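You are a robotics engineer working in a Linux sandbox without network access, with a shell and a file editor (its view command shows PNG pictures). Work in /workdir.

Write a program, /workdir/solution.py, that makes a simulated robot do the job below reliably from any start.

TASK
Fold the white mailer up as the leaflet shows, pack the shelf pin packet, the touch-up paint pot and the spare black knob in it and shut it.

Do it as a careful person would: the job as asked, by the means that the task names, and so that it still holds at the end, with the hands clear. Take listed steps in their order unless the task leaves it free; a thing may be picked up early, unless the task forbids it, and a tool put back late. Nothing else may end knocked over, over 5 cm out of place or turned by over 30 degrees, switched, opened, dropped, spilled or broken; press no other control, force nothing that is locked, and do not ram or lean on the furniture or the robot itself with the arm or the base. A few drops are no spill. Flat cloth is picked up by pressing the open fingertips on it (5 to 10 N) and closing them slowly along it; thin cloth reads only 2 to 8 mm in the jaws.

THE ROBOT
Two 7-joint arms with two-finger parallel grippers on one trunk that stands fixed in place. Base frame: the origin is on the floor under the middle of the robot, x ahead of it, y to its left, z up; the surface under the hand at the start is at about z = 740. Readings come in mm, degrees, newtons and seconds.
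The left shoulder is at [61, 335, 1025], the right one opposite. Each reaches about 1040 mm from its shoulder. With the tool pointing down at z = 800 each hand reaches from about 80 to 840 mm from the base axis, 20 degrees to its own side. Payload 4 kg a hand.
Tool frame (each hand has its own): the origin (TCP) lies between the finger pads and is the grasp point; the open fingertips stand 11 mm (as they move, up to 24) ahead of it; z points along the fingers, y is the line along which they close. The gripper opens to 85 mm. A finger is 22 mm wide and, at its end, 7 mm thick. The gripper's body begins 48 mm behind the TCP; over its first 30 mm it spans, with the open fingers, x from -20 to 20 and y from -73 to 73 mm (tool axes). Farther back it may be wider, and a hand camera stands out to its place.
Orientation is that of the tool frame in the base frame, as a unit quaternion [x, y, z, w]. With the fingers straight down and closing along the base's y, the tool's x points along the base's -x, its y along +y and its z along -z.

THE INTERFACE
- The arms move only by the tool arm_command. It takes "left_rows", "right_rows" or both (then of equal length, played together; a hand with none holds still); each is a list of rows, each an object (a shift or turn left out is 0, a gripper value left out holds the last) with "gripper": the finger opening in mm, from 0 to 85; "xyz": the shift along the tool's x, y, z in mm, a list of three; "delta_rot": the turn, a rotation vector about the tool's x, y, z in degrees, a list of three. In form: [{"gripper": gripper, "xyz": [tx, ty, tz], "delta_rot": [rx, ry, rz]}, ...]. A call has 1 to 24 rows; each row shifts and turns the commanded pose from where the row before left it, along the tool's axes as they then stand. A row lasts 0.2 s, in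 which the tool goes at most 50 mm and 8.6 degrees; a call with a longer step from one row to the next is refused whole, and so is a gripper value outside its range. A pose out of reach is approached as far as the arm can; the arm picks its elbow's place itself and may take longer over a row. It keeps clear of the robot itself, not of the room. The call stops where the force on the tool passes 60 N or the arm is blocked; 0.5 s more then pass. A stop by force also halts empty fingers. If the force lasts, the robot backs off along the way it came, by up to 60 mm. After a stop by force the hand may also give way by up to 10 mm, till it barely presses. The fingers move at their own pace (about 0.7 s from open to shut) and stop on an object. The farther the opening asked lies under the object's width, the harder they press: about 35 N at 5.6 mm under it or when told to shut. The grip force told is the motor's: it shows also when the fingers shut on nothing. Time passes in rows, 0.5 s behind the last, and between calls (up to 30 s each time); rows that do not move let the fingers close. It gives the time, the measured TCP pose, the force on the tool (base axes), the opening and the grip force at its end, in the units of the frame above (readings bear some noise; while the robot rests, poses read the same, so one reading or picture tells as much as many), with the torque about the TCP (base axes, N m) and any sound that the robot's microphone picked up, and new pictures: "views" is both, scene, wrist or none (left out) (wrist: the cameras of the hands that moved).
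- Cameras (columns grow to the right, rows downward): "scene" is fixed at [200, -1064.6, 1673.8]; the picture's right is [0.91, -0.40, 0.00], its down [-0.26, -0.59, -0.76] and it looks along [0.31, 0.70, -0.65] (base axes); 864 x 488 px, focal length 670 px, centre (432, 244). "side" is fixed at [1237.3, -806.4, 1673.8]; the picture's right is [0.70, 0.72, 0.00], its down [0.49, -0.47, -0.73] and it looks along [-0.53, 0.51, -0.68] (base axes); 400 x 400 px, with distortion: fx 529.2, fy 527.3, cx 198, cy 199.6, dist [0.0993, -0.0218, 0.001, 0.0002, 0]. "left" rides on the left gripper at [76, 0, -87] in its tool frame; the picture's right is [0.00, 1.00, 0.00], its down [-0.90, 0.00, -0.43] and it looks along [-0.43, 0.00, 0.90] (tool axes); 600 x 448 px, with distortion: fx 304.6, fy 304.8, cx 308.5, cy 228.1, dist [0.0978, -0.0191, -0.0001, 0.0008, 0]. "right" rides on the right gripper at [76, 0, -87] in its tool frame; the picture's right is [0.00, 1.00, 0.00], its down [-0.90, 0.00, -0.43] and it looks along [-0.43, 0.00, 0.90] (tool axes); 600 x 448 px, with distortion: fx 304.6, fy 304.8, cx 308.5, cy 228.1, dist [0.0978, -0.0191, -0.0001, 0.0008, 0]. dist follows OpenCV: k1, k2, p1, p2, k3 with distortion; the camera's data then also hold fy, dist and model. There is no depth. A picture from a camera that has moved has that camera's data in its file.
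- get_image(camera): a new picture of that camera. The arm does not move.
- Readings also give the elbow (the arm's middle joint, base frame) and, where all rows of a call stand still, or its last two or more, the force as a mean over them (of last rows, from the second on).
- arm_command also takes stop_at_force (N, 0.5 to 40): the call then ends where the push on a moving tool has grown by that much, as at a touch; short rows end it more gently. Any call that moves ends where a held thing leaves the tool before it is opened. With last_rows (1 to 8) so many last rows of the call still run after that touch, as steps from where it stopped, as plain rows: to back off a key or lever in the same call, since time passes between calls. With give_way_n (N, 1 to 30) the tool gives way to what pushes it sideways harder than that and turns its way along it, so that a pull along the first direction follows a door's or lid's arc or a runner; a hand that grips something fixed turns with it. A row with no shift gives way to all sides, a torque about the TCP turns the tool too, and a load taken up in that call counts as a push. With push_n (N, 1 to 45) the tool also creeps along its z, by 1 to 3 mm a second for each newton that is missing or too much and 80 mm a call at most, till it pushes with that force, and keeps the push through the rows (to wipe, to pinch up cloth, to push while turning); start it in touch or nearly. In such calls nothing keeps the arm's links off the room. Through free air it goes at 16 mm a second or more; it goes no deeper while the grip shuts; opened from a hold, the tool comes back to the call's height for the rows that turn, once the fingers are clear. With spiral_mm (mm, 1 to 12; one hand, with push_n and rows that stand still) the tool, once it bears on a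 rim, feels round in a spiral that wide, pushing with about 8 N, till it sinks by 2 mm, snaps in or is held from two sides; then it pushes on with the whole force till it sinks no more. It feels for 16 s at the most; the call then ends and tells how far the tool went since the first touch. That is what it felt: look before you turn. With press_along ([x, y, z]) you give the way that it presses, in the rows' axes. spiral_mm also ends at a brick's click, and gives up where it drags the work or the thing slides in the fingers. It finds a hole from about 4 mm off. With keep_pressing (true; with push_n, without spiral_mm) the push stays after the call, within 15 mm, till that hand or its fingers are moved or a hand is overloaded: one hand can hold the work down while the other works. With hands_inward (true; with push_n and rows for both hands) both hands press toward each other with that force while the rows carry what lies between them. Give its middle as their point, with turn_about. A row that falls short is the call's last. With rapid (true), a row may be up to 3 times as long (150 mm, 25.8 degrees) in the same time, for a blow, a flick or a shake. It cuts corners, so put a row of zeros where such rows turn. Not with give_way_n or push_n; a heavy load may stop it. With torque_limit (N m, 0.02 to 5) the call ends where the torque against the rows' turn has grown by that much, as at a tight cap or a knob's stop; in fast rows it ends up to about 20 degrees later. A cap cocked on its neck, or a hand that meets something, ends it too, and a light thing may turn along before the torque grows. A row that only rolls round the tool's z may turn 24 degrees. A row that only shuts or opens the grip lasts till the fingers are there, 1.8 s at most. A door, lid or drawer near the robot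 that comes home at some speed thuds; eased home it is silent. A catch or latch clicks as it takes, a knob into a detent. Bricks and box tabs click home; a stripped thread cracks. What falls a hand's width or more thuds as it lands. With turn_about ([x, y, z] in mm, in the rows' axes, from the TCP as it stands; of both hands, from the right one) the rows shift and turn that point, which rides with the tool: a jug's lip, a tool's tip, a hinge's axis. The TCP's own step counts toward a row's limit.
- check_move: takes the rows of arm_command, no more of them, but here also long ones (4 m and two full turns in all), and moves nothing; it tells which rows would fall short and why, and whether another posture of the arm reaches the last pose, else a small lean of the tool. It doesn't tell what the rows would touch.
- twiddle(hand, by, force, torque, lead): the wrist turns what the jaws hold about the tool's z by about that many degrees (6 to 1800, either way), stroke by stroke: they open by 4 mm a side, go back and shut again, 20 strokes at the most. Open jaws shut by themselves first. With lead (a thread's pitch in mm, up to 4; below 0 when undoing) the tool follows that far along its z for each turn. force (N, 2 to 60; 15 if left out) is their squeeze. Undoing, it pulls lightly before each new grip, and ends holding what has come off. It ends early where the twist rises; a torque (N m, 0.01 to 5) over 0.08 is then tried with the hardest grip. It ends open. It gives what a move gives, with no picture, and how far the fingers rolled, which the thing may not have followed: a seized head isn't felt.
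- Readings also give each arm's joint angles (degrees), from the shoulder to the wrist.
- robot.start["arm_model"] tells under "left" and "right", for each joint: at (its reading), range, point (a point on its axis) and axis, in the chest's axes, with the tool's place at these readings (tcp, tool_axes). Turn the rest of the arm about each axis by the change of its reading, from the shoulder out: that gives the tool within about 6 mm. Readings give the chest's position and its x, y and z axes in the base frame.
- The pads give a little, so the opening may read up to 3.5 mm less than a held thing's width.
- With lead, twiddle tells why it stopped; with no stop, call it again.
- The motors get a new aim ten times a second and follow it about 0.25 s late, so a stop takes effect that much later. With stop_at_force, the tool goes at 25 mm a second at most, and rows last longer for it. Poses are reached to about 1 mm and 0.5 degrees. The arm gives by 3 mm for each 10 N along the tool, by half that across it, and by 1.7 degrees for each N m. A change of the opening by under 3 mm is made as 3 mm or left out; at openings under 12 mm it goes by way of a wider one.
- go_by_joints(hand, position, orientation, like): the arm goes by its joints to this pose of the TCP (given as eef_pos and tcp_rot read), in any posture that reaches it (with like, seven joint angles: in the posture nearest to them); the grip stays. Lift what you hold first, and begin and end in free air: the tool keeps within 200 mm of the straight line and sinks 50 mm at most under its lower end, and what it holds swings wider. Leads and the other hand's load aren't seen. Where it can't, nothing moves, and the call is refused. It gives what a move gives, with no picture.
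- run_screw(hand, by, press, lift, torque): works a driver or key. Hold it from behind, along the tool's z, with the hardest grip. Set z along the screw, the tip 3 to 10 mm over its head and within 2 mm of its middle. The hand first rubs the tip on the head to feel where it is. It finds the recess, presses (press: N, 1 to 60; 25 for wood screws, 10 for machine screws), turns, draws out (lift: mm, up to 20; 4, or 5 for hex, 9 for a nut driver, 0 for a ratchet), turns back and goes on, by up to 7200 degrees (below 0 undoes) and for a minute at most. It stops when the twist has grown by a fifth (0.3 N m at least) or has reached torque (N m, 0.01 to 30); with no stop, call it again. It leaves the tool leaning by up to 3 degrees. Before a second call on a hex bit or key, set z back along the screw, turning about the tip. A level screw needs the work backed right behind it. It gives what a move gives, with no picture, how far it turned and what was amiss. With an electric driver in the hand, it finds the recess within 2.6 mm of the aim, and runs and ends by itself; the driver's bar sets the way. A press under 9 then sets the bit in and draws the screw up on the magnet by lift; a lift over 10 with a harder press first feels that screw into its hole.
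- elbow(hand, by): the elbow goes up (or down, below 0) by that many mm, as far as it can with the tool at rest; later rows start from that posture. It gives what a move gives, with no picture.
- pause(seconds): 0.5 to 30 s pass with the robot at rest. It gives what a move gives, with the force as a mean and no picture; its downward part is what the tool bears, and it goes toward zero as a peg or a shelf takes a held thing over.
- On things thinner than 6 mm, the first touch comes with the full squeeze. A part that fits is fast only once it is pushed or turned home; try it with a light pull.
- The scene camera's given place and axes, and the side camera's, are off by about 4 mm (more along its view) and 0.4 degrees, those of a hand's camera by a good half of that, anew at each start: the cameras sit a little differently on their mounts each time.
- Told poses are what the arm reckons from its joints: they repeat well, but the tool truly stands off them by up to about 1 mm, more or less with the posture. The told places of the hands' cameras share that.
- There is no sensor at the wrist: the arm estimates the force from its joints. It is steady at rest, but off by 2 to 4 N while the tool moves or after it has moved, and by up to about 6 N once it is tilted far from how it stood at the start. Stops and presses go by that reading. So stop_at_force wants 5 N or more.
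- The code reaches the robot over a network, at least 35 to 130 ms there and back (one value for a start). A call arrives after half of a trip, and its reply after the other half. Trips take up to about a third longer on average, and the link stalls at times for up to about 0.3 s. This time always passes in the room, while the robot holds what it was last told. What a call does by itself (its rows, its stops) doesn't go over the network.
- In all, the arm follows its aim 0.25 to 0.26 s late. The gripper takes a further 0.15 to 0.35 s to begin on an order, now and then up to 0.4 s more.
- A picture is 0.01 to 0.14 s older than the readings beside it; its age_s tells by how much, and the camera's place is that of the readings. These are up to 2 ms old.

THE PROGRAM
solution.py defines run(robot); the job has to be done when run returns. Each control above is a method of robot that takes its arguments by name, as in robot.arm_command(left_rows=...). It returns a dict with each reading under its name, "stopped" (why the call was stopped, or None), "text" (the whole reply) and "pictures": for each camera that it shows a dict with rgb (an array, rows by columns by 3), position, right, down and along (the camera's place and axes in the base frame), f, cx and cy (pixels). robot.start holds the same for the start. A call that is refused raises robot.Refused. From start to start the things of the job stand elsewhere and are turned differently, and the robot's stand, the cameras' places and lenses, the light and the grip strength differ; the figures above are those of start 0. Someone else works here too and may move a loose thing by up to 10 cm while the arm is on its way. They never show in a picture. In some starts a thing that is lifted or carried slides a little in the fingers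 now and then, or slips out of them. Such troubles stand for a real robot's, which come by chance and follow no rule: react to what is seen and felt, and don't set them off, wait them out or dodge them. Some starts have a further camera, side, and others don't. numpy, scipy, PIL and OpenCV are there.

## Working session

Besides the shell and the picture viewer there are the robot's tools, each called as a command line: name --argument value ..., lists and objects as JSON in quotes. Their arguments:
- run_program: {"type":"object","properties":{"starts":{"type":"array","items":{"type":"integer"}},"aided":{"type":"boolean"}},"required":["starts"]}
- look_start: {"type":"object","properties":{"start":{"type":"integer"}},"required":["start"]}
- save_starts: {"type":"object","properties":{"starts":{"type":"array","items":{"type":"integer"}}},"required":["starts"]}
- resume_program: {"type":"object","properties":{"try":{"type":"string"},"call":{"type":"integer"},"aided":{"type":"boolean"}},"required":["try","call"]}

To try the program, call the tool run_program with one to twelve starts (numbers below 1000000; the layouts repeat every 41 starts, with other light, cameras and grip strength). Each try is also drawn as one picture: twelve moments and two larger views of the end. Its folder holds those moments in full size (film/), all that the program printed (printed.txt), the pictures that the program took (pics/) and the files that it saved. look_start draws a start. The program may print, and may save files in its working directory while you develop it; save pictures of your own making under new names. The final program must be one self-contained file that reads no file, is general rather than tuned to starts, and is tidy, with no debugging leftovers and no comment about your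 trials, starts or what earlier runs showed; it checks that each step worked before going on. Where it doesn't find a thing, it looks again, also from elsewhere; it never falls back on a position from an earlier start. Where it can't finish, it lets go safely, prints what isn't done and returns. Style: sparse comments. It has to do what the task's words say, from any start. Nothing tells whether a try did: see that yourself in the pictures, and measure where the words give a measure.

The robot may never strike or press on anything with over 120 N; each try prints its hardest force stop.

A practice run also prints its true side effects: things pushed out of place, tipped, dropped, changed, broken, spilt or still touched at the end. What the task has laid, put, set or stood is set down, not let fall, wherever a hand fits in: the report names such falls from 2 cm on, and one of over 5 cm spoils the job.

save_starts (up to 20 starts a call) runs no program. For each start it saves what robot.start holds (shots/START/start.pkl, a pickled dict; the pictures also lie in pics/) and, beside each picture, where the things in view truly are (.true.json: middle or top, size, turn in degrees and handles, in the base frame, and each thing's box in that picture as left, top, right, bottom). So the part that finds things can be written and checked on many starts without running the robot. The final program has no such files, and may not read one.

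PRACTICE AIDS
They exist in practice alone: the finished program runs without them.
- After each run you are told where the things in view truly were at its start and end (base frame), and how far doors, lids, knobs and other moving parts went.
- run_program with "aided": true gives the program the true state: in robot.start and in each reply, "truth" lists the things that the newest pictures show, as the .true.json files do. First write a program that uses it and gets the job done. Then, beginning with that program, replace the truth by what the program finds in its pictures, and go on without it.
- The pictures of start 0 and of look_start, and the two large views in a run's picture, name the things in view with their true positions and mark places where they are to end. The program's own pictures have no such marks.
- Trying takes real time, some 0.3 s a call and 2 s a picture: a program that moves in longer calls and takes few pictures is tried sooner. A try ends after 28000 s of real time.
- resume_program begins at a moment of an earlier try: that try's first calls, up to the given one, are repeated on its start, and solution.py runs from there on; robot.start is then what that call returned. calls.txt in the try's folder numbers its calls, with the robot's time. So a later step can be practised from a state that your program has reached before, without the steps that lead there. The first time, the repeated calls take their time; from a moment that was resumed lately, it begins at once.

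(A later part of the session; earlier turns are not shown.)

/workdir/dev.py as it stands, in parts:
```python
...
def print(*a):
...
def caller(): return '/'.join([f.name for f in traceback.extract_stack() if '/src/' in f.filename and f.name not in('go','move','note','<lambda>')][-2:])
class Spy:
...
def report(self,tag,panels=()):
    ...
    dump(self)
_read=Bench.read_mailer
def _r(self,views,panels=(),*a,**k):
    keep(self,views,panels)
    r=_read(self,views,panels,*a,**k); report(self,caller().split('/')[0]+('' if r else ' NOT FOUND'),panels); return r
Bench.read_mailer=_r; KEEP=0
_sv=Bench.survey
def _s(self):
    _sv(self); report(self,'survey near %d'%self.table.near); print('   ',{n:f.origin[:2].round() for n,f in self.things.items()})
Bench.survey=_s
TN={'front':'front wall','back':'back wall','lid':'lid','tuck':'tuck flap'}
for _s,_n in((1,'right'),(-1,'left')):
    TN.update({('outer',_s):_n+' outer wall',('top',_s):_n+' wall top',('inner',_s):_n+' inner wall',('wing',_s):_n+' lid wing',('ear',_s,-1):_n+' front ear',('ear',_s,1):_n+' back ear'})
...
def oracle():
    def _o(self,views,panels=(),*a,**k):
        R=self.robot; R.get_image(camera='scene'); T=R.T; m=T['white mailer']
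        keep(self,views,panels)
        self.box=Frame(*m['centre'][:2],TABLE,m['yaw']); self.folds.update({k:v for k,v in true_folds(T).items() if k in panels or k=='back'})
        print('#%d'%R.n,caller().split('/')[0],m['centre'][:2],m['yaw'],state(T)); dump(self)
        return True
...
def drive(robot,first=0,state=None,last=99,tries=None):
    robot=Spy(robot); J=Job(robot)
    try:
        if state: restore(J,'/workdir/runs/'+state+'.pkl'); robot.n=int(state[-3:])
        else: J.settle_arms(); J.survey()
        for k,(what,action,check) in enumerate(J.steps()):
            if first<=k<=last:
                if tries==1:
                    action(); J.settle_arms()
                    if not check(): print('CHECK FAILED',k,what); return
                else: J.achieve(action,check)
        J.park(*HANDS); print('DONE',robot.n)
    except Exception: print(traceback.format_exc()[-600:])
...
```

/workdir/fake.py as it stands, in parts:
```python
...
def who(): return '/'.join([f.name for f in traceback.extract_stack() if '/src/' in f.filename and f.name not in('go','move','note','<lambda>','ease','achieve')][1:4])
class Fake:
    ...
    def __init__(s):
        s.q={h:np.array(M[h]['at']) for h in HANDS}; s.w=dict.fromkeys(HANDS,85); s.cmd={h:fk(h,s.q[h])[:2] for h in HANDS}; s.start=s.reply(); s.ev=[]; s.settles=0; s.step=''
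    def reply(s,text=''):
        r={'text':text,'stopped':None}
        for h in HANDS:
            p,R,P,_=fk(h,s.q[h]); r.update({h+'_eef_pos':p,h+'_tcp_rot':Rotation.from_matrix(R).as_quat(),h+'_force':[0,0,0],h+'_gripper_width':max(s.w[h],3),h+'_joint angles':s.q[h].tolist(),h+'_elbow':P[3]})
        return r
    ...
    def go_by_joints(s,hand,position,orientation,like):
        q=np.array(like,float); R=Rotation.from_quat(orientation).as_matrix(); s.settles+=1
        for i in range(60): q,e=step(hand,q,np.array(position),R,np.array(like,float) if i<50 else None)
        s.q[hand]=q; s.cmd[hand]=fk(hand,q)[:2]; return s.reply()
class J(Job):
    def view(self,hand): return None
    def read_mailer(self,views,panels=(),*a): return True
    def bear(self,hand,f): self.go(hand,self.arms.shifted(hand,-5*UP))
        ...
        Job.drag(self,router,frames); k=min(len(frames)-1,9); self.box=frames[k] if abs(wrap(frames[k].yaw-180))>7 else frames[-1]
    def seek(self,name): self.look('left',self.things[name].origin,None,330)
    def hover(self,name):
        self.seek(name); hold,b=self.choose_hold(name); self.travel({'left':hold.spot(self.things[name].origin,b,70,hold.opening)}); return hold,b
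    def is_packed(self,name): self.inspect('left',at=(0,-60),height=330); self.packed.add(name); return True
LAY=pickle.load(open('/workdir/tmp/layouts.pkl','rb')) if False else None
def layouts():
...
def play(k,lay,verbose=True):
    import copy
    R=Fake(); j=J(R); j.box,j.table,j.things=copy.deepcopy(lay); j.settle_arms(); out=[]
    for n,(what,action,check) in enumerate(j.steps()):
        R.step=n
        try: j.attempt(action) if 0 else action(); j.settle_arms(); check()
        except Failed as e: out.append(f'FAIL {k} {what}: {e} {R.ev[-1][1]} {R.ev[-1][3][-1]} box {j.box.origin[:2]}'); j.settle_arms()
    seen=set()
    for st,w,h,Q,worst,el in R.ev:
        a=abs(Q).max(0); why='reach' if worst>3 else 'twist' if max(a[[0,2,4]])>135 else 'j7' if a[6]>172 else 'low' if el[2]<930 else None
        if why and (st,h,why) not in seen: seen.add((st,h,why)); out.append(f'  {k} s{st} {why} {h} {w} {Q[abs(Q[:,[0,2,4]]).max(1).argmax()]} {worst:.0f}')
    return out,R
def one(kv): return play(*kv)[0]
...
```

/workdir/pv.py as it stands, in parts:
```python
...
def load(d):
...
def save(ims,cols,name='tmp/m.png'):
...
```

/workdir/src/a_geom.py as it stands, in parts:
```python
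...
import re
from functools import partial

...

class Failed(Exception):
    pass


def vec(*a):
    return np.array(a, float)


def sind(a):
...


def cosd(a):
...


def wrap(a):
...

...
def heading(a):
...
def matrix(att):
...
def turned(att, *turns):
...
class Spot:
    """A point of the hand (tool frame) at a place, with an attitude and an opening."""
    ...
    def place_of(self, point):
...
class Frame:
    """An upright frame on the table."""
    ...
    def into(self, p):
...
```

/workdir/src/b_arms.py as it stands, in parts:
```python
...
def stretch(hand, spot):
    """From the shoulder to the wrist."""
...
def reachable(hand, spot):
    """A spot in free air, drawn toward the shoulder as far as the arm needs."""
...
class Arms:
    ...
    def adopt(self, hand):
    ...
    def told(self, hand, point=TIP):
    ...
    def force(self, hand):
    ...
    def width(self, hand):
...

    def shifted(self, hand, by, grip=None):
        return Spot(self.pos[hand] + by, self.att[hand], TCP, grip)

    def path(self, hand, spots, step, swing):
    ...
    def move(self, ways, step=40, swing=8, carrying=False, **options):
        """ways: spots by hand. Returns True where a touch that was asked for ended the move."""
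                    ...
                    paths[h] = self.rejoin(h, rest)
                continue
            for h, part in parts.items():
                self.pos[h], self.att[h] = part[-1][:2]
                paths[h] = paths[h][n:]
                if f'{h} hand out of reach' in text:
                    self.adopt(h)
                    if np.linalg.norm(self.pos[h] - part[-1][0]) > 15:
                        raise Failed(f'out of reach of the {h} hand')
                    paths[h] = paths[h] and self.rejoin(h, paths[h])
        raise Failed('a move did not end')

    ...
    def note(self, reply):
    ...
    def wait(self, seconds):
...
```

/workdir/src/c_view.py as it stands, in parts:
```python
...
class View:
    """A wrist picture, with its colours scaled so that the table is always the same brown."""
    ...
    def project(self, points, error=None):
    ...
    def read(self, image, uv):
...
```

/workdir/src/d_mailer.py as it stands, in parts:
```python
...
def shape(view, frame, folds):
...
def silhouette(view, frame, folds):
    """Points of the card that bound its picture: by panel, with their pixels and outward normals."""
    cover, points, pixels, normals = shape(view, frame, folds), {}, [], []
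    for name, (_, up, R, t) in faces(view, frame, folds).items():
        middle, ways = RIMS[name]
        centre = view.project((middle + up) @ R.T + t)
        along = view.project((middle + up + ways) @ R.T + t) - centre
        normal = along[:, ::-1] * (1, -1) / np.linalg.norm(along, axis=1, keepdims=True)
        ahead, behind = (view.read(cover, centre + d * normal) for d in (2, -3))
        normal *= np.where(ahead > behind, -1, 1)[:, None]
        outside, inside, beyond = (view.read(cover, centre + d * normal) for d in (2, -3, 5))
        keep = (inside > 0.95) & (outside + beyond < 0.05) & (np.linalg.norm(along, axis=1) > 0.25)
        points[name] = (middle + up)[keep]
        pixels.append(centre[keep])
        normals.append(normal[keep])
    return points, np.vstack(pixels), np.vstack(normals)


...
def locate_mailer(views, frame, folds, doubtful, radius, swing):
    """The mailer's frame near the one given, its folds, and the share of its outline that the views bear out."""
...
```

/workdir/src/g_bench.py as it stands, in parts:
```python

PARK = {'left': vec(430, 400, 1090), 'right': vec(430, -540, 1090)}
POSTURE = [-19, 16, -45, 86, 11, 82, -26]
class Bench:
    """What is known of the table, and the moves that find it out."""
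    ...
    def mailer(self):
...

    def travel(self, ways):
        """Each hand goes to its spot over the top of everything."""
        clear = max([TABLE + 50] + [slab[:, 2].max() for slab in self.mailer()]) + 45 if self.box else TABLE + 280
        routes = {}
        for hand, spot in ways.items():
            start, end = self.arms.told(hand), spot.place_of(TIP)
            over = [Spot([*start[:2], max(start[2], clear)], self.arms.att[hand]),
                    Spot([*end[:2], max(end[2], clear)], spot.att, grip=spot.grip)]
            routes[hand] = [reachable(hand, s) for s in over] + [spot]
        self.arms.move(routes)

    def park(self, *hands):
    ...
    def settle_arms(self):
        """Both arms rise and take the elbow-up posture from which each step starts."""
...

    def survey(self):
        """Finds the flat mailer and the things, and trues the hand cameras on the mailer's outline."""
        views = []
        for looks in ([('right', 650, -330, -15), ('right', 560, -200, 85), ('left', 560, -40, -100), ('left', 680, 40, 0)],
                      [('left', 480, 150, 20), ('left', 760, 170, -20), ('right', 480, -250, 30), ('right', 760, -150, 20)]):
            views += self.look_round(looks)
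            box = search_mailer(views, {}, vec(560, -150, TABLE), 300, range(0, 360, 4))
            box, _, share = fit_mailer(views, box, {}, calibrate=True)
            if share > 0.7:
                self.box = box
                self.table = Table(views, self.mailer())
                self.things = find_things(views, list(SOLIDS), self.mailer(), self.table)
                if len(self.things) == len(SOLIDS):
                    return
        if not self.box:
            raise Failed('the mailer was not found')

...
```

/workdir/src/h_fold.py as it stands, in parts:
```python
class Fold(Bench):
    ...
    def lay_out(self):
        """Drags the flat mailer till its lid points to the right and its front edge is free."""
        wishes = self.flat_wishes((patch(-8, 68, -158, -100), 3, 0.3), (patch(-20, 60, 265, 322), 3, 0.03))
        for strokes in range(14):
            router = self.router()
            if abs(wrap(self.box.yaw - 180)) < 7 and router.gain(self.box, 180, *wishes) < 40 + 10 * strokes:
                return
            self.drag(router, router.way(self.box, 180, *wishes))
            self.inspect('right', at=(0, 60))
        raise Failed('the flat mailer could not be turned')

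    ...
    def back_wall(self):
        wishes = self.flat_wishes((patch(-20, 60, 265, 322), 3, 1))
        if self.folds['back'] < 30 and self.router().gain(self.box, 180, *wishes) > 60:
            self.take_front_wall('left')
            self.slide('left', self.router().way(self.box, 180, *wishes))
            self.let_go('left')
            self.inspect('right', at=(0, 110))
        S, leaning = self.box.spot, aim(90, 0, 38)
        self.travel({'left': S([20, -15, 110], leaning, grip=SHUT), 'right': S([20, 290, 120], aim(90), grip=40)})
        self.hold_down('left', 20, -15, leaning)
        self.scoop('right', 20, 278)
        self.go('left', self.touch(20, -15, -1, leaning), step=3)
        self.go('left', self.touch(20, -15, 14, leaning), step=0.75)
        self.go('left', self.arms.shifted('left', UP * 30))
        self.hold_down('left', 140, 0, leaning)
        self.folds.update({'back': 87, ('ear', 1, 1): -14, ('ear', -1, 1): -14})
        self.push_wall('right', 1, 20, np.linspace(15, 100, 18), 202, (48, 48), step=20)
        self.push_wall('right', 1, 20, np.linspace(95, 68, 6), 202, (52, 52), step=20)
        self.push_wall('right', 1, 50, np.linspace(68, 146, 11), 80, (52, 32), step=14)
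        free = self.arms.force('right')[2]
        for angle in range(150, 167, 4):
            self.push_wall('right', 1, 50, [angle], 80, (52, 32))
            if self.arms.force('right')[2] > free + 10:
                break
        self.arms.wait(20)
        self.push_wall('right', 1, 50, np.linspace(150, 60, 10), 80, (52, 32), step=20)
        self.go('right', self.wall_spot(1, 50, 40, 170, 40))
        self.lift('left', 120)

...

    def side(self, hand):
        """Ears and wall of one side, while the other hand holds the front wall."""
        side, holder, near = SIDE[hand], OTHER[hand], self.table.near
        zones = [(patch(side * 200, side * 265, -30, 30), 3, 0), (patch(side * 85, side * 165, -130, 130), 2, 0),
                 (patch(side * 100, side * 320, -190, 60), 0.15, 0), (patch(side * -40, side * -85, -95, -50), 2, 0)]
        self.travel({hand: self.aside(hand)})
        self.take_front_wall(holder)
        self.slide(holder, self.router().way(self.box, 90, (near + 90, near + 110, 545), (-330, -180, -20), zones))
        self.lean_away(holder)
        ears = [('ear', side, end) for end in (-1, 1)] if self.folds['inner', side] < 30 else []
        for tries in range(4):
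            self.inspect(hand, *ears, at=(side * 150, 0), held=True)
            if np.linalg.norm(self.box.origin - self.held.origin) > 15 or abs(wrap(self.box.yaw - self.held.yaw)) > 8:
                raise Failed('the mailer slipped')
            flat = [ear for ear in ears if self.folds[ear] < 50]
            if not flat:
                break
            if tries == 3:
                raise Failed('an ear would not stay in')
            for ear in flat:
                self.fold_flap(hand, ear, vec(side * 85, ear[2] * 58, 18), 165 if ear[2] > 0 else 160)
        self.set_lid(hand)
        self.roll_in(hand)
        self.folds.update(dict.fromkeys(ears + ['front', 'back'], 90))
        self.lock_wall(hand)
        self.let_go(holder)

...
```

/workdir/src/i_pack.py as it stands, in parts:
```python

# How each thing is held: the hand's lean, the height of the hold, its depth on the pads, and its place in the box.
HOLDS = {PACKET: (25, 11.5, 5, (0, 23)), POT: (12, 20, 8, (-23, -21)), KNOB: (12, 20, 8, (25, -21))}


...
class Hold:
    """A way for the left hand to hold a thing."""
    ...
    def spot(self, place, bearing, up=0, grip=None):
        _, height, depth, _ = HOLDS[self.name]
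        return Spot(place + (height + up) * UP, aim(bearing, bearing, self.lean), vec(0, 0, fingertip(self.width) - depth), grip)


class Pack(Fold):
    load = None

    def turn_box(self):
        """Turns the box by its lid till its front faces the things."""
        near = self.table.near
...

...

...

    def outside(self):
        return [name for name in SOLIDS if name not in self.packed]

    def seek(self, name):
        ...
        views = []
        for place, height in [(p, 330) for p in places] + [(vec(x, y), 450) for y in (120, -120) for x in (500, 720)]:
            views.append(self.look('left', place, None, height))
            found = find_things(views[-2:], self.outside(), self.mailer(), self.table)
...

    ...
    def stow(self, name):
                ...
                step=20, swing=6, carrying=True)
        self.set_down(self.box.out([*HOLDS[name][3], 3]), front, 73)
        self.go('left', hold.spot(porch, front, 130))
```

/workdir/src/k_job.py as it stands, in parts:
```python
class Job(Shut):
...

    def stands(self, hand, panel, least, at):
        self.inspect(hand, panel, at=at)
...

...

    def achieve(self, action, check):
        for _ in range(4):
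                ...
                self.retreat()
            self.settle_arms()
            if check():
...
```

View /workdir/tmp/m.png

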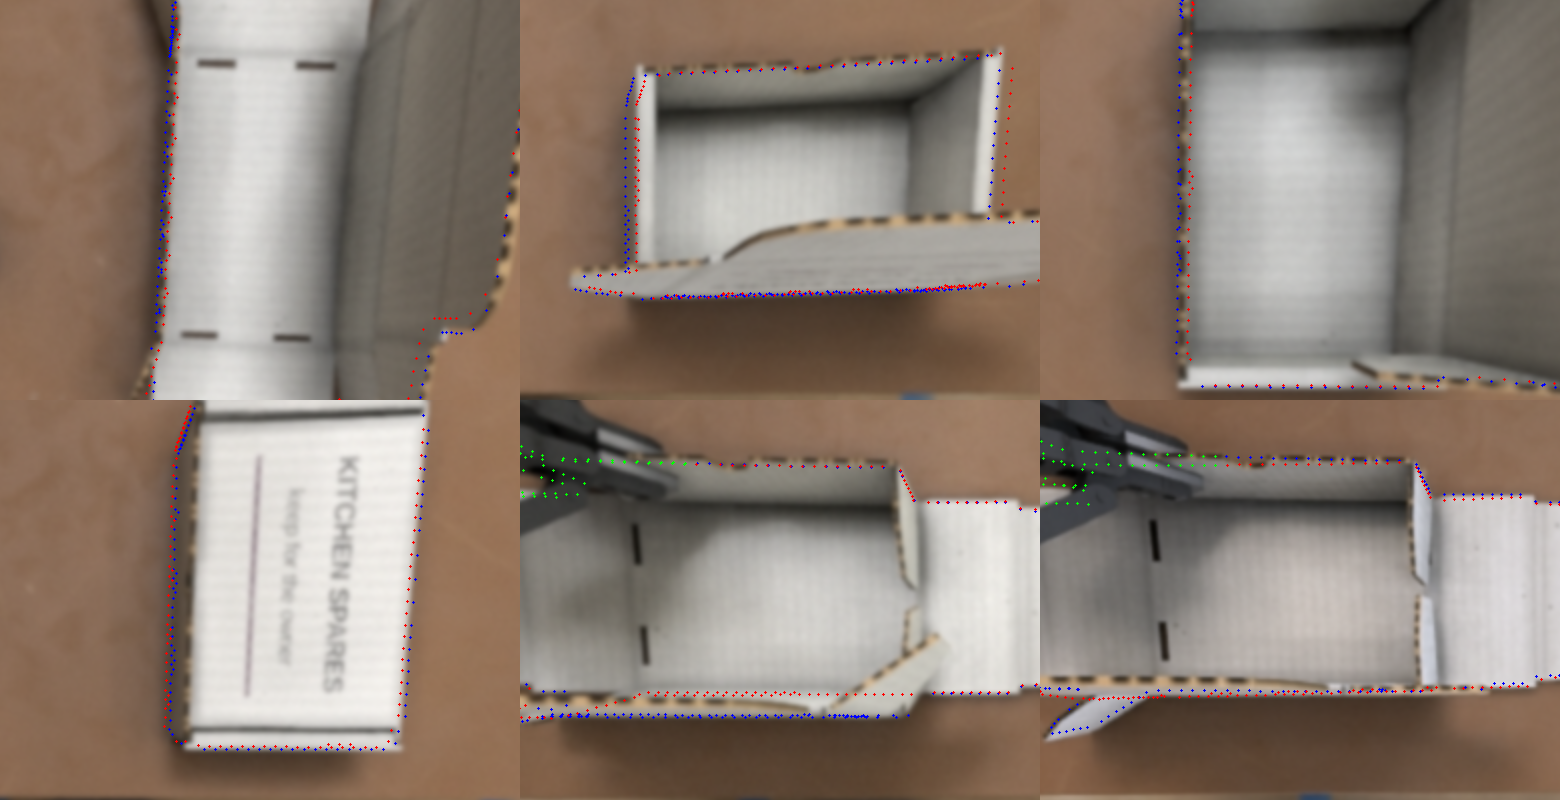

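```bash
cd /workdir; cat > ed.py <<'E'
def sub(f,a,b):
    f='/workdir/'+f; s=open(f).read(); assert s.count(a)==1,(f,a,s.count(a)); open(f,'w').write(s.replace(a,b))
def cut(f,a,b,new):
    f='/workdir/'+f; s=open(f).read(); i=s.index(a); j=s.index(b,i) if b else len(s); open(f,'w').write(s[:i]+new+s[j:])
import glob
F={x.split('/')[-1][0]:'src/'+x.split('/')[-1] for x in glob.glob('/workdir/src/?_*.py')}
E
./R - <<'E'
from ed import *
sub(F['d'],'''        keep = (inside > 0.95) & (outside + beyond < 0.05) & (np.linalg.norm(along, axis=1) > 0.25)
''','''        # An upright outer face is lit by the table, and takes on its colour.
        dim = up[2] < 0 and (R @ up)[2] < 0.7
        keep = (inside > 0.95) & (outside + beyond < 0.05) & (np.linalg.norm(along, axis=1) > 0.25) & (not dim)
''')
sub(F['b'],'''    def shifted(self''','''    def twisted(self, hand):
        """Passing near a straight wrist or an upright shoulder can leave the arm wound half round."""
        return max(abs(angle) for angle in self.now[hand + '_joint angles'][0:5:2]) > 125

    def shifted(self''')
sub(F['a'],'''class Failed(Exception):
    pass
''','''class Failed(Exception):
    pass


class OutOfReach(Failed):
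    pass
''')
sub(F['b'],"raise Failed(f'out of reach","raise OutOfReach(f'out of reach")
g=F['g']
sub(g,"PARK = {'left': vec(430, 400, 1090), 'right': vec(430, -540, 1090)}","PARK = {'left': vec(510, 400, 1080), 'right': vec(510, -520, 1080)}")
cut(g,"    def travel(self","    def survey(",'''    def travel(self, ways, again=True):
        """Each hand goes to its spot over the top of everything; an arm that winds up on the way starts afresh."""
        clear = max([TABLE + 50] + [slab[:, 2].max() for slab in self.mailer()]) + 45 if self.box else TABLE + 280
        routes = {}
        for hand, spot in ways.items():
            start, end = self.arms.told(hand), spot.place_of(TIP)
            over = [Spot([*start[:2], max(start[2], clear)], self.arms.att[hand]),
                    Spot([*end[:2], max(end[2], clear)], spot.att, grip=spot.grip)]
            routes[hand] = [reachable(hand, s) for s in over] + [spot]
        try:
            self.arms.move(routes)
            awry = [hand for hand in ways if self.arms.twisted(hand)]
        except OutOfReach:
            if not again:
                raise
            awry = list(ways)
        if awry and again:
            self.settle(*awry)
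            self.travel(ways, False)

    def settle(self, *hands):
        """The arms rise and take the elbow-up posture from which each step starts."""
        hands = [hand for hand in hands if np.linalg.norm(self.arms.pos[hand] - PARK[hand]) > 5]
        rise = {hand: TABLE + 320 - self.arms.pos[hand][2] for hand in hands}
        with suppress(OutOfReach):
            self.arms.move({hand: [reachable(hand, self.arms.shifted(hand, UP * rise[hand]))] for hand in hands if rise[hand] > 20})
        waiting = sorted(hands, reverse=True) * 2
        while waiting:
            hand = waiting.pop(0)
            try:
                self.arms.note(self.robot.go_by_joints(hand=hand, position=PARK[hand].tolist(),
                                                       orientation=[1, 0, 0, 0], like=POSTURE))
                waiting = [h for h in waiting if h != hand]
            except self.robot.Refused:
                with suppress(OutOfReach):
                    self.go(hand, Spot(PARK[hand], self.arms.att[hand], TCP))
            self.arms.adopt(hand)

    def view(self, hand):
        self.arms.wait(0.5)
        return View(hand, self.robot.get_image(camera=hand)['pictures'][hand], self.arms, self.error, self.table)

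    def look(self, hand, target, eye, bearings=range(0, 360, 30)):
        """A picture of the target from this far off it, at the bearing that neither cramps nor stretches the arm."""
        def pose(bearing):
            sight = matrix(aim(bearing)) @ vec(-sind(10), 0, cosd(10))
            axis = np.cross(eye, sight) / np.linalg.norm(eye)
            return Spot(target + eye, turned(aim(bearing), (axis, math.degrees(1))), CAMERA, SHUT)

        spot = min(map(pose, bearings), key=lambda s: abs(np.hypot(*stretch(hand, s)[:2]) - 490))
        self.travel({hand: reachable(hand, spot)})
        return self.view(hand)

    def look_round(self, looks):
        views = []
        for hand, x, y, bearing in looks:
            self.settle(OTHER[hand])
            views.append(self.look(hand, vec(x, y, TABLE), 450 * UP - 80 * heading(bearing), [bearing]))
        return views

''')
cut(g,"    def read_mailer(",None,'''    def read_mailer(self, views, doubtful, radius=120, swing=40, least=0.65):
        """Updates the mailer's place and its doubtful folds. Returns whether the views bear them out."""
        box, folds, share = locate_mailer(views, self.box, self.folds, doubtful, radius, swing)
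        if share > least:
            self.box = box
            self.folds.update({name: folds[name] for names in doubtful for name in names})
        return share > least

    def aside(self, hand):
        return Spot([490, self.box.origin[1] + 400 * SIDE[hand], TABLE + 280], aim(0, 90 * SIDE[hand], 10), grip=SHUT)

    def glance(self, hand, x=0, y=-15, height=400, at=None):
        """A picture of the mailer from over this point of it."""
        target = self.box.out([*(at or (x, y)), 0])
        return self.look(hand, target, self.box.out([x, y, height]) - target, [self.box.yaw - 90, self.box.yaw + 90])

    def inspect(self, hand, *doubtful, y=-15, also=None):
        """Finds the mailer anew, from other sides too where one look is not enough. Returns the view from over it."""
        if np.linalg.norm((self.arms.pos[OTHER[hand]] - self.box.origin)[:2]) < 380:
            self.travel({OTHER[hand]: self.aside(OTHER[hand])})
        for _ in range(3):
            expected, views = self.box, [self.glance(hand, 0, y)] + [self.glance(hand, *eye, at=(0, 0)) for eye in also or []]
            if not self.read_mailer(views, doubtful):
                views += [self.glance(hand, x, y, 470) for x, y in ((-110, -40), (110, 40))]
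                if not self.read_mailer(views, doubtful, 240, 88, 0.45):
                    raise Failed('the mailer was not found again')
            if np.linalg.norm(self.box.origin - expected.origin) < 40:
                break
        return views[0]
''')
sub(F['a'],"from functools","from contextlib import suppress\nfrom functools")
h=F['h']
sub(h,"self.inspect('right', at=(0, 60))","self.inspect('right', y=70)")
sub(h,"self.inspect('right', at=(0, 110))","self.inspect('right', y=70)")
cut(h,"        for tries in range(4):\n            self.inspect(hand, *ears","            flat = [",'''        for tries in range(4):
            self.check_hold(hand, ears)
''')
sub(h,"    def side(self, hand):",'''    def check_hold(self, hand, ears):
        """The hold fixes the mailer's place but for a shift along the wall, and a look gives that."""
        views = [self.glance(hand, SIDE[hand] * 150, 0)]
        if not self.read_mailer(views, [[ear] for ear in ears], least=0.5):
            views += [self.glance(hand, SIDE[hand] * 190, y, at=(SIDE[hand] * 130, 0)) for y in (-80, 80)]
            if not self.read_mailer(views, [[ear] for ear in ears], least=0.4):
                raise Failed('the mailer was lost from view')
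        x, y, _ = self.held.into(self.box.origin)
        if abs(x) > 20 or abs(y) > 14 or abs(wrap(self.box.yaw - self.held.yaw)) > 8:
            raise Failed('the mailer slipped')
        self.box = Frame(*self.held.out([x, 0, 0]), self.held.yaw)

    def side(self, hand):''')
i=F['i']
sub(i,"[(vec(x, y), 450) for y in","[(vec(x, y, TABLE), 450) for y in")
sub(i,"self.look('left', place, None, height)","self.look('left', place, height * UP)")
k=F['k']
cut(k,"    def stands(","    def achieve(",'''    def stands(self, hand, panel, least, **where):
        self.inspect(hand, [panel], **where)
        return self.folds[panel] >= least

    def is_locked(self, hand):
        side = SIDE[hand]
        wall = [(part, side) for part in SIDE_WALL]
        self.inspect(hand, wall)
        angle = self.folds[wall[0]]
        self.folds.update(dict.fromkeys(wall, 90 if angle > 72 else 52 if angle > 22 else 0))
        if angle <= 72:
            self.tabs[side] = 0
        return self.tabs[side] >= 2

    def is_turned(self):
        self.inspect('left')
        return abs(wrap(self.box.yaw - 180)) < 15

    def is_packed(self, name):
        self.inspect('left')
        self.packed.add(name)
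        return True

    def steps(self):
        """What is to be done, the action, and its check."""
        yield 'raise the front wall', self.front_wall, partial(self.stands, 'right', 'front', 68, y=70)
        yield 'raise the back wall', self.back_wall, partial(self.stands, 'left', 'back', 75)
        for hand in ('right', 'left'):
            yield f'lock the side wall on the {hand}', partial(self.side, hand), partial(self.is_locked, hand)
        for hand in ('left', 'right'):
            yield f'fold the lid wing on the {hand}', partial(self.wing, hand), partial(self.stands, hand, ('wing', SIDE[hand]), 75)
        yield 'turn the box', self.turn_box, self.is_turned
        for name in SOLIDS:
            yield f'pack the {name}', partial(self.stow, name), partial(self.is_packed, name)
        yield 'shut the lid', self.shut, partial(self.stands, 'right', 'lid', 82, also=[(0, 230, 270)])

''')
sub(k,"self.settle_arms()","self.settle(*HANDS)")
import re
for f in ('dev.py','fake.py'):
    s=open(f).read().replace('settle_arms()','settle(*HANDS)').replace('J.park(*HANDS)','J.settle(*HANDS)'); open(f,'w').write(s)
sub('fake.py',"def read_mailer(self,views,panels=(),*a)","def read_mailer(self,views,panels=(),*a,**k)")
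sub('fake.py',"self.look('left',self.things[name].origin,None,330)","self.look('left',self.things[name].origin,330*UP)")
sub('fake.py',"self.inspect('left',at=(0,-60),height=330)","self.inspect('left')")
sub('fake.py',"max(s.w[h],3)","(s.w[h]+6 if s.w[h]>15 else 3)")
sub('fake.py',"    return out,R","    out.append(f'{k} settles {R.settles} '+' '.join(sorted(set(R.extra))))\n    return out,R")
sub('fake.py',"s.settles+=1","s.settles+=1; s.extra+=[f's{s.step}{hand[0]}:'+who()]*('travel' in [f.name for f in traceback.extract_stack()])")
sub('fake.py',"s.settles=0;","s.settles=0; s.extra=[];")
E
export OMP_NUM_THREADS=1 OPENBLAS_NUM_THREADS=1; time ./R fake.py 2>&1 | cut -c1-190 | tail -60
```

```text
0 settles 24 
13 settles 24 
15 settles 24 
21 settles 24 
22 settles 24 
  28 s4 j7 left fold_flap [  55.1   32.   -10.3  117.1   -0.   -10.3 -171.8] 0
28 settles 24 
  3 s4 j7 left fold_flap/travel [ -3.5  32.  -51.   76.3  17.3  75.8 -44.7] 0
3 settles 24 
  8 s9 j7 left pick/travel [  60.8   49.4    6.2   50.2   -8.4   42.8 -174.2] 0
8 settles 21 
7 settles 24 
  12 s2 twist right check_hold/glance/look [ -77.    65.2 -104.6  101.8 -151.7  -73.    56.2] 0
  12 s2 reach right check_hold/glance/look [   7.9   65.2 -175.   145.  -173.6 -112.   175. ] 412
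12 settles 22 s2r:check_hold/glance/look
real	0m16.606s
user	0m31.524s
sys	0m0.539s
```

```bash
cd /workdir; cat > tmp/t13.py <<'E'
from fake import *
L=layouts(); o,R=play(sys.argv[1],L[sys.argv[1]])
for st,w,h,Q,worst,el in R.ev:
    if st==int(sys.argv[2]) and h==sys.argv[3] and 'lock' not in w: print(w,Q[-1],round(Q[:,5].min()),len(Q))
E
./R tmp/t13.py 12 2 right | head -30; ./R tmp/t13.py 28 4 left
```

```text
travel [-48.1  27.2 -42.8  79.8   8.3  81.1   7. ] 81 11
check_hold/glance/look [-30.9  47.4 -78.6  70.4  40.1 101.9 127.5] 81 70
check_hold/glance/look [-28.3  49.6 -81.   68.8  42.7 104.6 138.9] 102 7
fold_flap/travel [-30.5  44.1 -46.9  62.1   4.4  93.7  15. ] 94 47
fold_flap/travel [-27.7  56.  -24.4  69.  -15.9  80.4 -54.8] 80 40
fold_flap [-25.   64.3 -23.7  72.5 -15.4  68.8 -51.6] 69 9
fold_flap [-40.8  55.2 -38.1 119.6 -41.4  17.5 -48.1] 17 24
fold_flap [-42.2  57.8 -44.2 122.4 -46.4   8.  -48.1] 8 3
fold_flap [-33.4  55.5 -26.1 100.9 -24.4  46.2 -48.7] 10 14
fold_flap [-40.3  49.8 -24.2  94.5 -20.9  61.1 -48.7] 48 9
fold_flap/travel [-56.7  27.5 -24.2 137.2 -49.6  40.4 -31.3] 40 45
fold_flap [-62.4  56.4 -41.7 142.  -82.1   7.1   5.6] 7 9
fold_flap [ -52.5   87.3  -81.   106.3 -128.7  -58.4   66.6] -58 24
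fold_flap [ -50.1   87.5  -81.3  106.1 -128.9  -59.7   68. ] -61 3
fold_flap [ -65.3   81.6  -75.1  120.9 -120.5  -38.8   47.1] -60 14
fold_flap [ -75.8   80.4  -85.9  113.6 -132.9  -56.2   59.6] -56 9
check_hold/glance/look [ -47.9   74.3 -124.5   89.7 -124.3 -105.7  152.7] -106 53
check_hold/glance/look [   7.9   65.2 -175.   145.  -173.6 -112.   175. ] -112 45
check_hold/glance/look [   8.6   54.8 -175.   131.2 -174.3 -116.5  175. ] -117 9
check_hold/glance/look [-29.4  47.6 -78.2  69.3  40.7 103.1 134. ] 89 70
check_hold/glance/look [-28.1  48.9 -79.7  68.8  41.7 104.  139.6] 103 4
set_lid/travel [-56.4  25.7 -55.2  93.9  -5.1  74.1  31.1] 74 47
set_lid/travel [-60.6  26.  -30.2 110.1 -29.3  70.9 -41.2] 71 38
set_lid [-54.6  30.7 -32.2 120.3 -33.8  54.2 -38.4] 54 6
set_lid [-49.9  36.1 -34.2 125.5 -38.2  41.9 -35.4] 42 5
set_lid/pinch [-49.9  36.2 -34.3 125.5 -38.3  41.9 -35.4] 42 1
set_lid [-60.7  36.1 -42.3 137.7 -57.2  28.4 -25.4] 28 9
set_lid [-56.3  35.5 -38.2 133.1 -48.5  33.9 -30.5] 31 2
set_lid [-62.1  26.5 -32.4 110.  -28.5  70.4 -42.2] 37 17
roll_in/travel [-63.   54.3 -45.5  95.6  -5.1  62.5  28.3] 62 55
travel [ -4.1  31.7 -51.1  76.7  17.1  75.7 -44.2] 75 29
fold_flap/travel [  45.4   18.3  -19.   114.7    0.     6.2 -171.3] 6 58
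fold_flap [  55.1   32.   -10.3  117.1   -0.   -10.3 -171.8] -10 9
fold_flap [  15.9   62.4  -60.1   80.8   26.    32.7 -136.6] -9 24
fold_flap [  17.7   64.5  -61.8   76.9   26.2   36.9 -133.4] 35 3
fold_flap [  23.5   44.5  -39.1  102.3   20.7    5.1 -161.9] 5 14
fold_flap [   4.5   37.5  -54.4  109.7   19.9   11.8 -157.8] 6 9
 [  -3.8   30.8  -67.5   98.8   13.7   30.7 -156.7] 14 9
inspect/glance/look [ 58.3  50.  -36.6  37.   37.3  96.3 -78.3] 77 53
```

```bash
cd /workdir; ./R - <<'E'
from ed import *
sub(F['b'],"[0:5:2]) > 125","[0:5:2]) > 115")
sub(F['g'],'''starts afresh."""
''','''starts afresh."""
        self.settle(*filter(self.arms.twisted, ways))
''')
sub(F['g'],"awry = [hand for hand in ways if self.arms.twisted(hand)]","awry = list(filter(self.arms.twisted, ways))")
sub(F['h'],"(near + 90, near + 110, 545)","(max(near + 90, 480), max(near + 110, 505), 550)")
E
export OMP_NUM_THREADS=1 OPENBLAS_NUM_THREADS=1; ./R fake.py 2>&1 | cut -c1-190 | tail -60
cat > tmp/t14.py <<'E'
from pv import *
ims=[]
for f in ['077_start12/read_300','077_start12/read_325','077_start12/read_349','077_start12/read_381','077_start7/read_342','077_start7/read_367']+[f[5:-4] for f in sorted(glob.glob('runs/063_start0/read_*'))[-3:]]:
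    D=read('runs/'+f+'.pkl'); v=D['views'][0]; m=D['T']['white mailer']; B=Frame(*m['centre'][:2],TABLE,m['yaw'])
    y,x=np.mgrid[-52:53,-78:79]; rgb=v.read(v.rgb,v.project(B.out(np.stack([x,y,0*x+22],-1)))); br=rgb.max(2); ref=np.percentile(br,75)
    print(f,'%.2f'%ref,[int((br<k*ref).sum()) for k in (.3,.4,.5,.6,.7)])
    ims+= [cv2.resize(rgb*.9,None,fx=2,fy=2)]
save(ims,5)
E
./R tmp/t14.py
```

```text
0 settles 24 
13 settles 24 
15 settles 24 
21 settles 24 
22 settles 24 
28 settles 24 
3 settles 24 
  8 s9 j7 left pick/travel [  60.8   49.4    6.2   50.2   -8.4   42.8 -174.2] 0
8 settles 21 
7 settles 24 
12 settles 21 
077_start12/read_300 0.80 [497, 1064, 2156, 3300, 4464]
077_start12/read_325 0.77 [772, 1538, 2602, 3596, 4823]
077_start12/read_349 0.70 [645, 1667, 2829, 4394, 6031]
077_start12/read_381 0.64 [657, 1923, 3212, 4632, 6132]
077_start7/read_342 0.76 [618, 1546, 2752, 4018, 5128]
077_start7/read_367 0.68 [351, 1335, 2676, 4571, 6263]
063_start0/read_294 0.72 [768, 1956, 3341, 4615, 6253]
063_start0/read_316 0.65 [574, 1890, 3669, 4834, 6221]
063_start0/read_349 1.06 [284, 312, 330, 368, 374]
```

View /workdir/tmp/m.png

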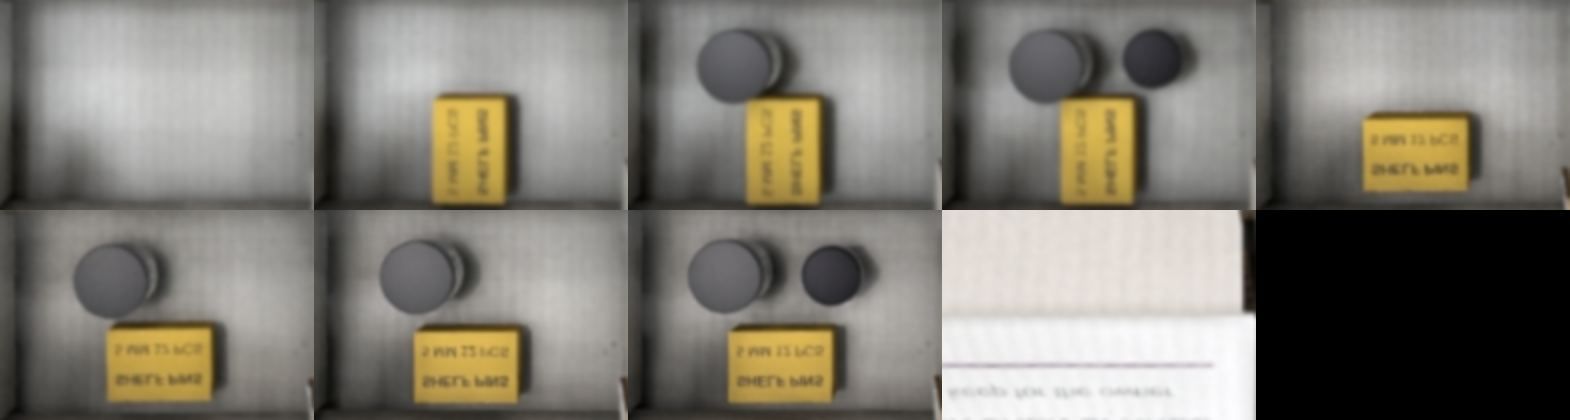

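```bash
cd /workdir; ./R - <<'E'
from ed import *
i=F['i']
sub(i,'''# How each thing is held: the hand's lean, the height of the hold, its depth on the pads, and its place in the box.
HOLDS = {PACKET: (25, 11.5, 5, (0, 23)), POT: (12, 20, 8, (-23, -21)), KNOB: (12, 20, 8, (25, -21))}
''','''# How each thing is held: the hand's lean, the height of the hold and its depth on the pads.
HOLDS = {PACKET: (25, 11.5, 5), POT: (12, 20, 8), KNOB: (12, 20, 8)}
# Places in the box that the hand can reach between the lid's wings.
SLOTS = np.array([(1, 24, 3), (-25, -22, 3), (26, -22, 3)])
FLOOR = np.stack([*np.meshgrid(np.arange(-76, 77), np.arange(-50, 51)), np.full((101, 153), 22)], -1)
''')
sub(i,"_, height, depth, _ = HOLDS","_, height, depth = HOLDS")
sub(i,"    load = None\n\n","    load, floor, taken = None, None, np.zeros(FLOOR.shape[:2], bool)\n\n")
sub(i,"    def outside(self):",'''    def look_inside(self):
        """Returns where the floor of the box has changed since it was last looked at."""
        view = self.inspect('left')
        before, self.floor = self.floor, np.log(view.read(view.rgb, view.project(self.box.out(FLOOR))) + 0.03)
        change = self.floor - (self.floor if before is None else before)
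        return ndimage.binary_opening(abs(change - np.median(change, (0, 1))).max(2) > 0.2, iterations=6)

    def free_slot(self):
        return min(SLOTS, key=lambda slot: max(self.taken[np.hypot(*(FLOOR - slot).T[:2]).T < 24].sum(), 200))

    def outside(self):''')
sub(i,"self.box.out([*HOLDS[name][3], 3])","self.box.out(self.free_slot())")
k=F['k']
cut(k,"    def is_turned(","    def steps(",'''    def is_turned(self):
        self.look_inside()
        return abs(wrap(self.box.yaw - 180)) < 15

    def is_packed(self, name):
        changed = self.look_inside()
        if changed.sum() > 0.45 * math.pi * RADIUS[name] ** 2:
            self.taken = self.taken | changed
            self.packed.add(name)
        return name in self.packed

''')
s=open('dev.py').read()
a=s.index("_read=Bench.read_mailer"); b=s.index("_sv=Bench.survey")
s=s[:a]+'''_read=Bench.read_mailer
def _r(self,views,panels=(),*a,**k):
    if AIDED: self.robot.get_image(camera='scene')
    keep(self,views,panels)
    r=_read(self,views,panels,*a,**k); report(self,caller().split('/')[0]+('' if r else ' NOT FOUND'),[p[0] for p in panels]); return r
Bench.read_mailer=_r; AIDED=0
_li=Pack.look_inside
def _l(self):
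    r=_li(self); print('    changed',r.sum()); return r
Pack.look_inside=_l
'''+s[b:]
s=s.replace("if k in panels or k=='back'","if k in sum(panels,[]) or k=='back'").replace("def _o(self,views,panels=(),*a,**k)","def _o(self,views,panels=(),*a,**k)")
open('dev.py','w').write(s)
sub('fake.py',"    def is_packed(","    def look_inside(self): self.inspect('left')\n    def is_packed(")
E
cat > solution.py <<'E'
import sys; sys.path.insert(0,'/workdir'); import dev
from dev import *
def run(robot):
    R=dev.Spy(robot); J=dev.Job(R); J.__dict__.update(pickle.load(open('/workdir/runs/077_start7/state_367.pkl','rb')))
    A=J.arms; print(A.width('left'),A.told('left'),A.att['left'])
    hold=Hold(KNOB,30,12); b=A.att['left'][0]; place=vec(714,56,740)
    print(A.now['left_gripper_force'])
    for up in (4,8,12,16,20,24,28,32,36):
        try: J.go('left',A.shifted('left',UP*4),carrying=True)
        except Failed as e: print(e)
        R.get_image(camera='left'); print(up,A.width('left'),A.now['left_gripper_force'],A.force('left'),R.T.get('spare black knob'))
E
```

```text
(no output)
```

resume_program --try "077_start7" --call 377 --aided true

```text
start 7: the program ran to its end; ended at 872 s after 18 calls; force stops 0; side effects: sp knob is still touched; picture: runs/078_start7/film.png
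truly, at the start (base frame, mm): white mailer middle [517.0, -157.0, 741.0], turned -66.0 degrees; shelf pin packet middle [599.0, 99.0, 750.0], turned -136.0 degrees; white mailer inside top [521.0, -156.0, 743.0], turned -66.0 degrees; touch-up paint pot middle [482.0, 98.0, 755.0], turned -117.0 degrees; spare black knob middle [714.0, 56.0, 752.0], turned -31.0 degrees; white mailer right wall top middle [578.0, -295.0, 741.0], turned to 0.0 degrees (shut 90.0, open 0.0); white mailer right inner wall middle [591.0, -325.0, 741.0], turned to 0.0 degrees (shut 90.0, open 0.0); white mailer right outer wall middle [565.0, -265.0, 741.0], turned to -0.0 degrees (shut 90.0, open 0.0); white mailer right front ear middle [484.0, -292.0, 741.0], turned to -0.0 degrees (shut 90.0, open 0.0); white mailer right back ear middle [639.0, -224.0, 741.0], turned to 0.0 degrees (shut 90.0, open 0.0); white mailer front wall middle [439.0, -192.0, 741.0], turned to 0.0 degrees (shut 90.0, open 0.0); white mailer left inner wall middle [444.0, 10.0, 741.0], turned to 0.0 degrees (shut 90.0, open 0.0); white mailer left back ear middle [551.0, -23.0, 741.0], turned to 0.0 degrees (shut 90.0, open 0.0); white mailer left wall top middle [457.0, -19.0, 741.0], turned to 0.0 degrees (shut 90.0, open 0.0); white mailer back wall middle [596.0, -123.0, 741.0], turned to -0.0 degrees (shut 90.0, open 0.0); white mailer left lid wing middle [635.0, 2.0, 741.0], turned to 0.0 degrees (shut 90.0, open 0.0)
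truly, at the end (base frame, mm): white mailer middle [506.0, -165.0, 741.0], turned 180.0 degrees; shelf pin packet middle [506.0, -189.0, 753.0], turned 180.0 degrees; white mailer inside top [506.0, -169.0, 743.0], turned 180.0 degrees; touch-up paint pot middle [527.0, -146.0, 758.0], turned -117.0 degrees; spare black knob middle [716.0, 57.0, 784.0], turned -33.0 degrees; white mailer left front ear middle [592.0, -133.0, 770.0], turned to 89.5 degrees (shut 90.0, open 0.0); white mailer left wall top middle [592.0, -165.0, 801.0], turned to 83.4 degrees (shut 90.0, open 0.0); white mailer left outer wall middle [595.0, -165.0, 771.0], turned to 89.6 degrees (shut 90.0, open 0.0); white mailer left inner wall middle [588.0, -165.0, 772.0], turned to 95.8 degrees (shut 90.0, open 0.0); white mailer front wall middle [507.0, -108.0, 771.0], turned to 89.9 degrees (shut 90.0, open 0.0); white mailer left back ear middle [591.0, -197.0, 770.0], turned to 89.5 degrees (shut 90.0, open 0.0); white mailer left lid wing middle [584.0, -199.0, 856.0], turned to 88.5 degrees (shut 90.0, open 0.0); green cloth middle [576.0, -649.0, 741.0], its own corners [[415.0, -839.0, 741.0], [720.0, -837.0, 741.0], [727.0, -472.0, 741.0], [421.0, -474.0, 741.0]], 100% lying open; white mailer lid middle [506.0, -220.0, 855.0], turned to 2.5 degrees (shut 90.0, open 0.0); white mailer back wall middle [506.0, -222.0, 771.0], turned to 89.4 degrees (shut 90.0, open 0.0); white mailer right front ear middle [421.0, -133.0, 770.0], turned to 89.5 degrees (shut 90.0, open 0.0)
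truly, parts that move: white mailer right wall top turns from 90 (shut) to 0 (open) degrees: 0 at the start, -0.2 to 99 on the way, 92 at the end; white mailer right inner wall turns from 90 (shut) to 0 (open) degrees: 0 at the start, 0 to 108.9 on the way, 87.3 at the end; white mailer right outer wall turns from 90 (shut) to 0 (open) degrees: -0 at the start, -0.4 to 90.5 on the way, 89.5 at the end; white mailer right front ear turns from 90 (shut) to 0 (open) degrees: -0 at the start, -38.9 to 156.3 on the way, 89.5 at the end; white mailer right back ear turns from 90 (shut) to 0 (open) degrees: 0 at the start, -58.1 to 164.7 on the way, 89.5 at the end; white mailer front wall turns from 90 (shut) to 0 (open) degrees: 0 at the start, -0.1 to 149.5 on the way, 89.9 at the end; white mailer left inner wall turns from 90 (shut) to 0 (open) degrees: 0 at the start, 0 to 109.1 on the way, 95.8 at the end; white mailer left back ear turns from 90 (shut) to 0 (open) degrees: 0 at the start, -58.1 to 154.7 on the way, 89.5 at the end
```

```bash
cd /workdir; ./L | cut -c1-200; ./M -c 3 -s 0.8 'runs/078_start7/pics/*[159]_left.png'; ls runs/078_start7/pics
```

```text
29.6 [715.9  56.4 751.4] [479.9 -10.1  -6.1]
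18.8
4 29.2 20.8 [-0.3  0.6  0.3] {'name': 'spare black knob', 'centre': [716.0, 57.0, 753.0], 'size': [30.0, 30.0, 25.0], 'yaw': -33.0, 'tilt': 0, 'foot_top_z': [740.0, 765.0]}
8 29.2 21.1 [-0.3  0.1 -0.6] {'name': 'spare black knob', 'centre': [715.0, 57.0, 757.0], 'size': [30.0, 30.0, 25.0], 'yaw': -33.0, 'tilt': 0, 'foot_top_z': [744.0, 769.0]}
12 29.2 20.7 [-0.3 -0.1  0. ] {'name': 'spare black knob', 'centre': [716.0, 57.0, 760.0], 'size': [30.0, 30.0, 25.0], 'yaw': -33.0, 'tilt': 0, 'foot_top_z': [747.0, 773.0]}
16 29.2 20.7 [ 0.  -0.4 -0.1] {'name': 'spare black knob', 'centre': [716.0, 57.0, 764.0], 'size': [30.0, 30.0, 25.0], 'yaw': -33.0, 'tilt': 0, 'foot_top_z': [751.0, 777.0]}
20 29.2 20.4 [-0.5  0.2 -0.4] {'name': 'spare black knob', 'centre': [715.0, 57.0, 769.0], 'size': [30.0, 30.0, 25.0], 'yaw': -33.0, 'tilt': 0, 'foot_top_z': [756.0, 781.0]}
24 29.2 21.2 [-0.7 -0.2 -1. ] {'name': 'spare black knob', 'centre': [715.0, 57.0, 773.0], 'size': [30.0, 30.0, 25.0], 'yaw': -33.0, 'tilt': 0, 'foot_top_z': [760.0, 786.0]}
28 29.2 20.9 [-0.9  0.  -0.8] {'name': 'spare black knob', 'centre': [715.0, 57.0, 776.0], 'size': [30.0, 30.0, 25.0], 'yaw': -33.0, 'tilt': 0, 'foot_top_z': [763.0, 789.0]}
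32 29.2 20.6 [ 0.2 -0.3 -0.7] {'name': 'spare black knob', 'centre': [716.0, 57.0, 780.0], 'size': [30.0, 30.0, 25.0], 'yaw': -33.0, 'tilt': 0, 'foot_top_z': [768.0, 793.0]}
36 29.2 20.4 [-0.1 -0.9 -0.3] {'name': 'spare black knob', 'centre': [716.0, 57.0, 784.0], 'size': [30.0, 30.0, 25.0], 'yaw': -33.0, 'tilt': 0, 'foot_top_z': [772.0, 797.0]}
6 (1440, 716)
429_left.json
429_left.png
431_left.json
431_left.png
433_left.json
433_left.png
435_left.json
435_left.png
437_left.json
437_left.png
439_left.json
439_left.png
441_left.json
441_left.png
443_left.json
443_left.png
445_left.json
445_left.png
```

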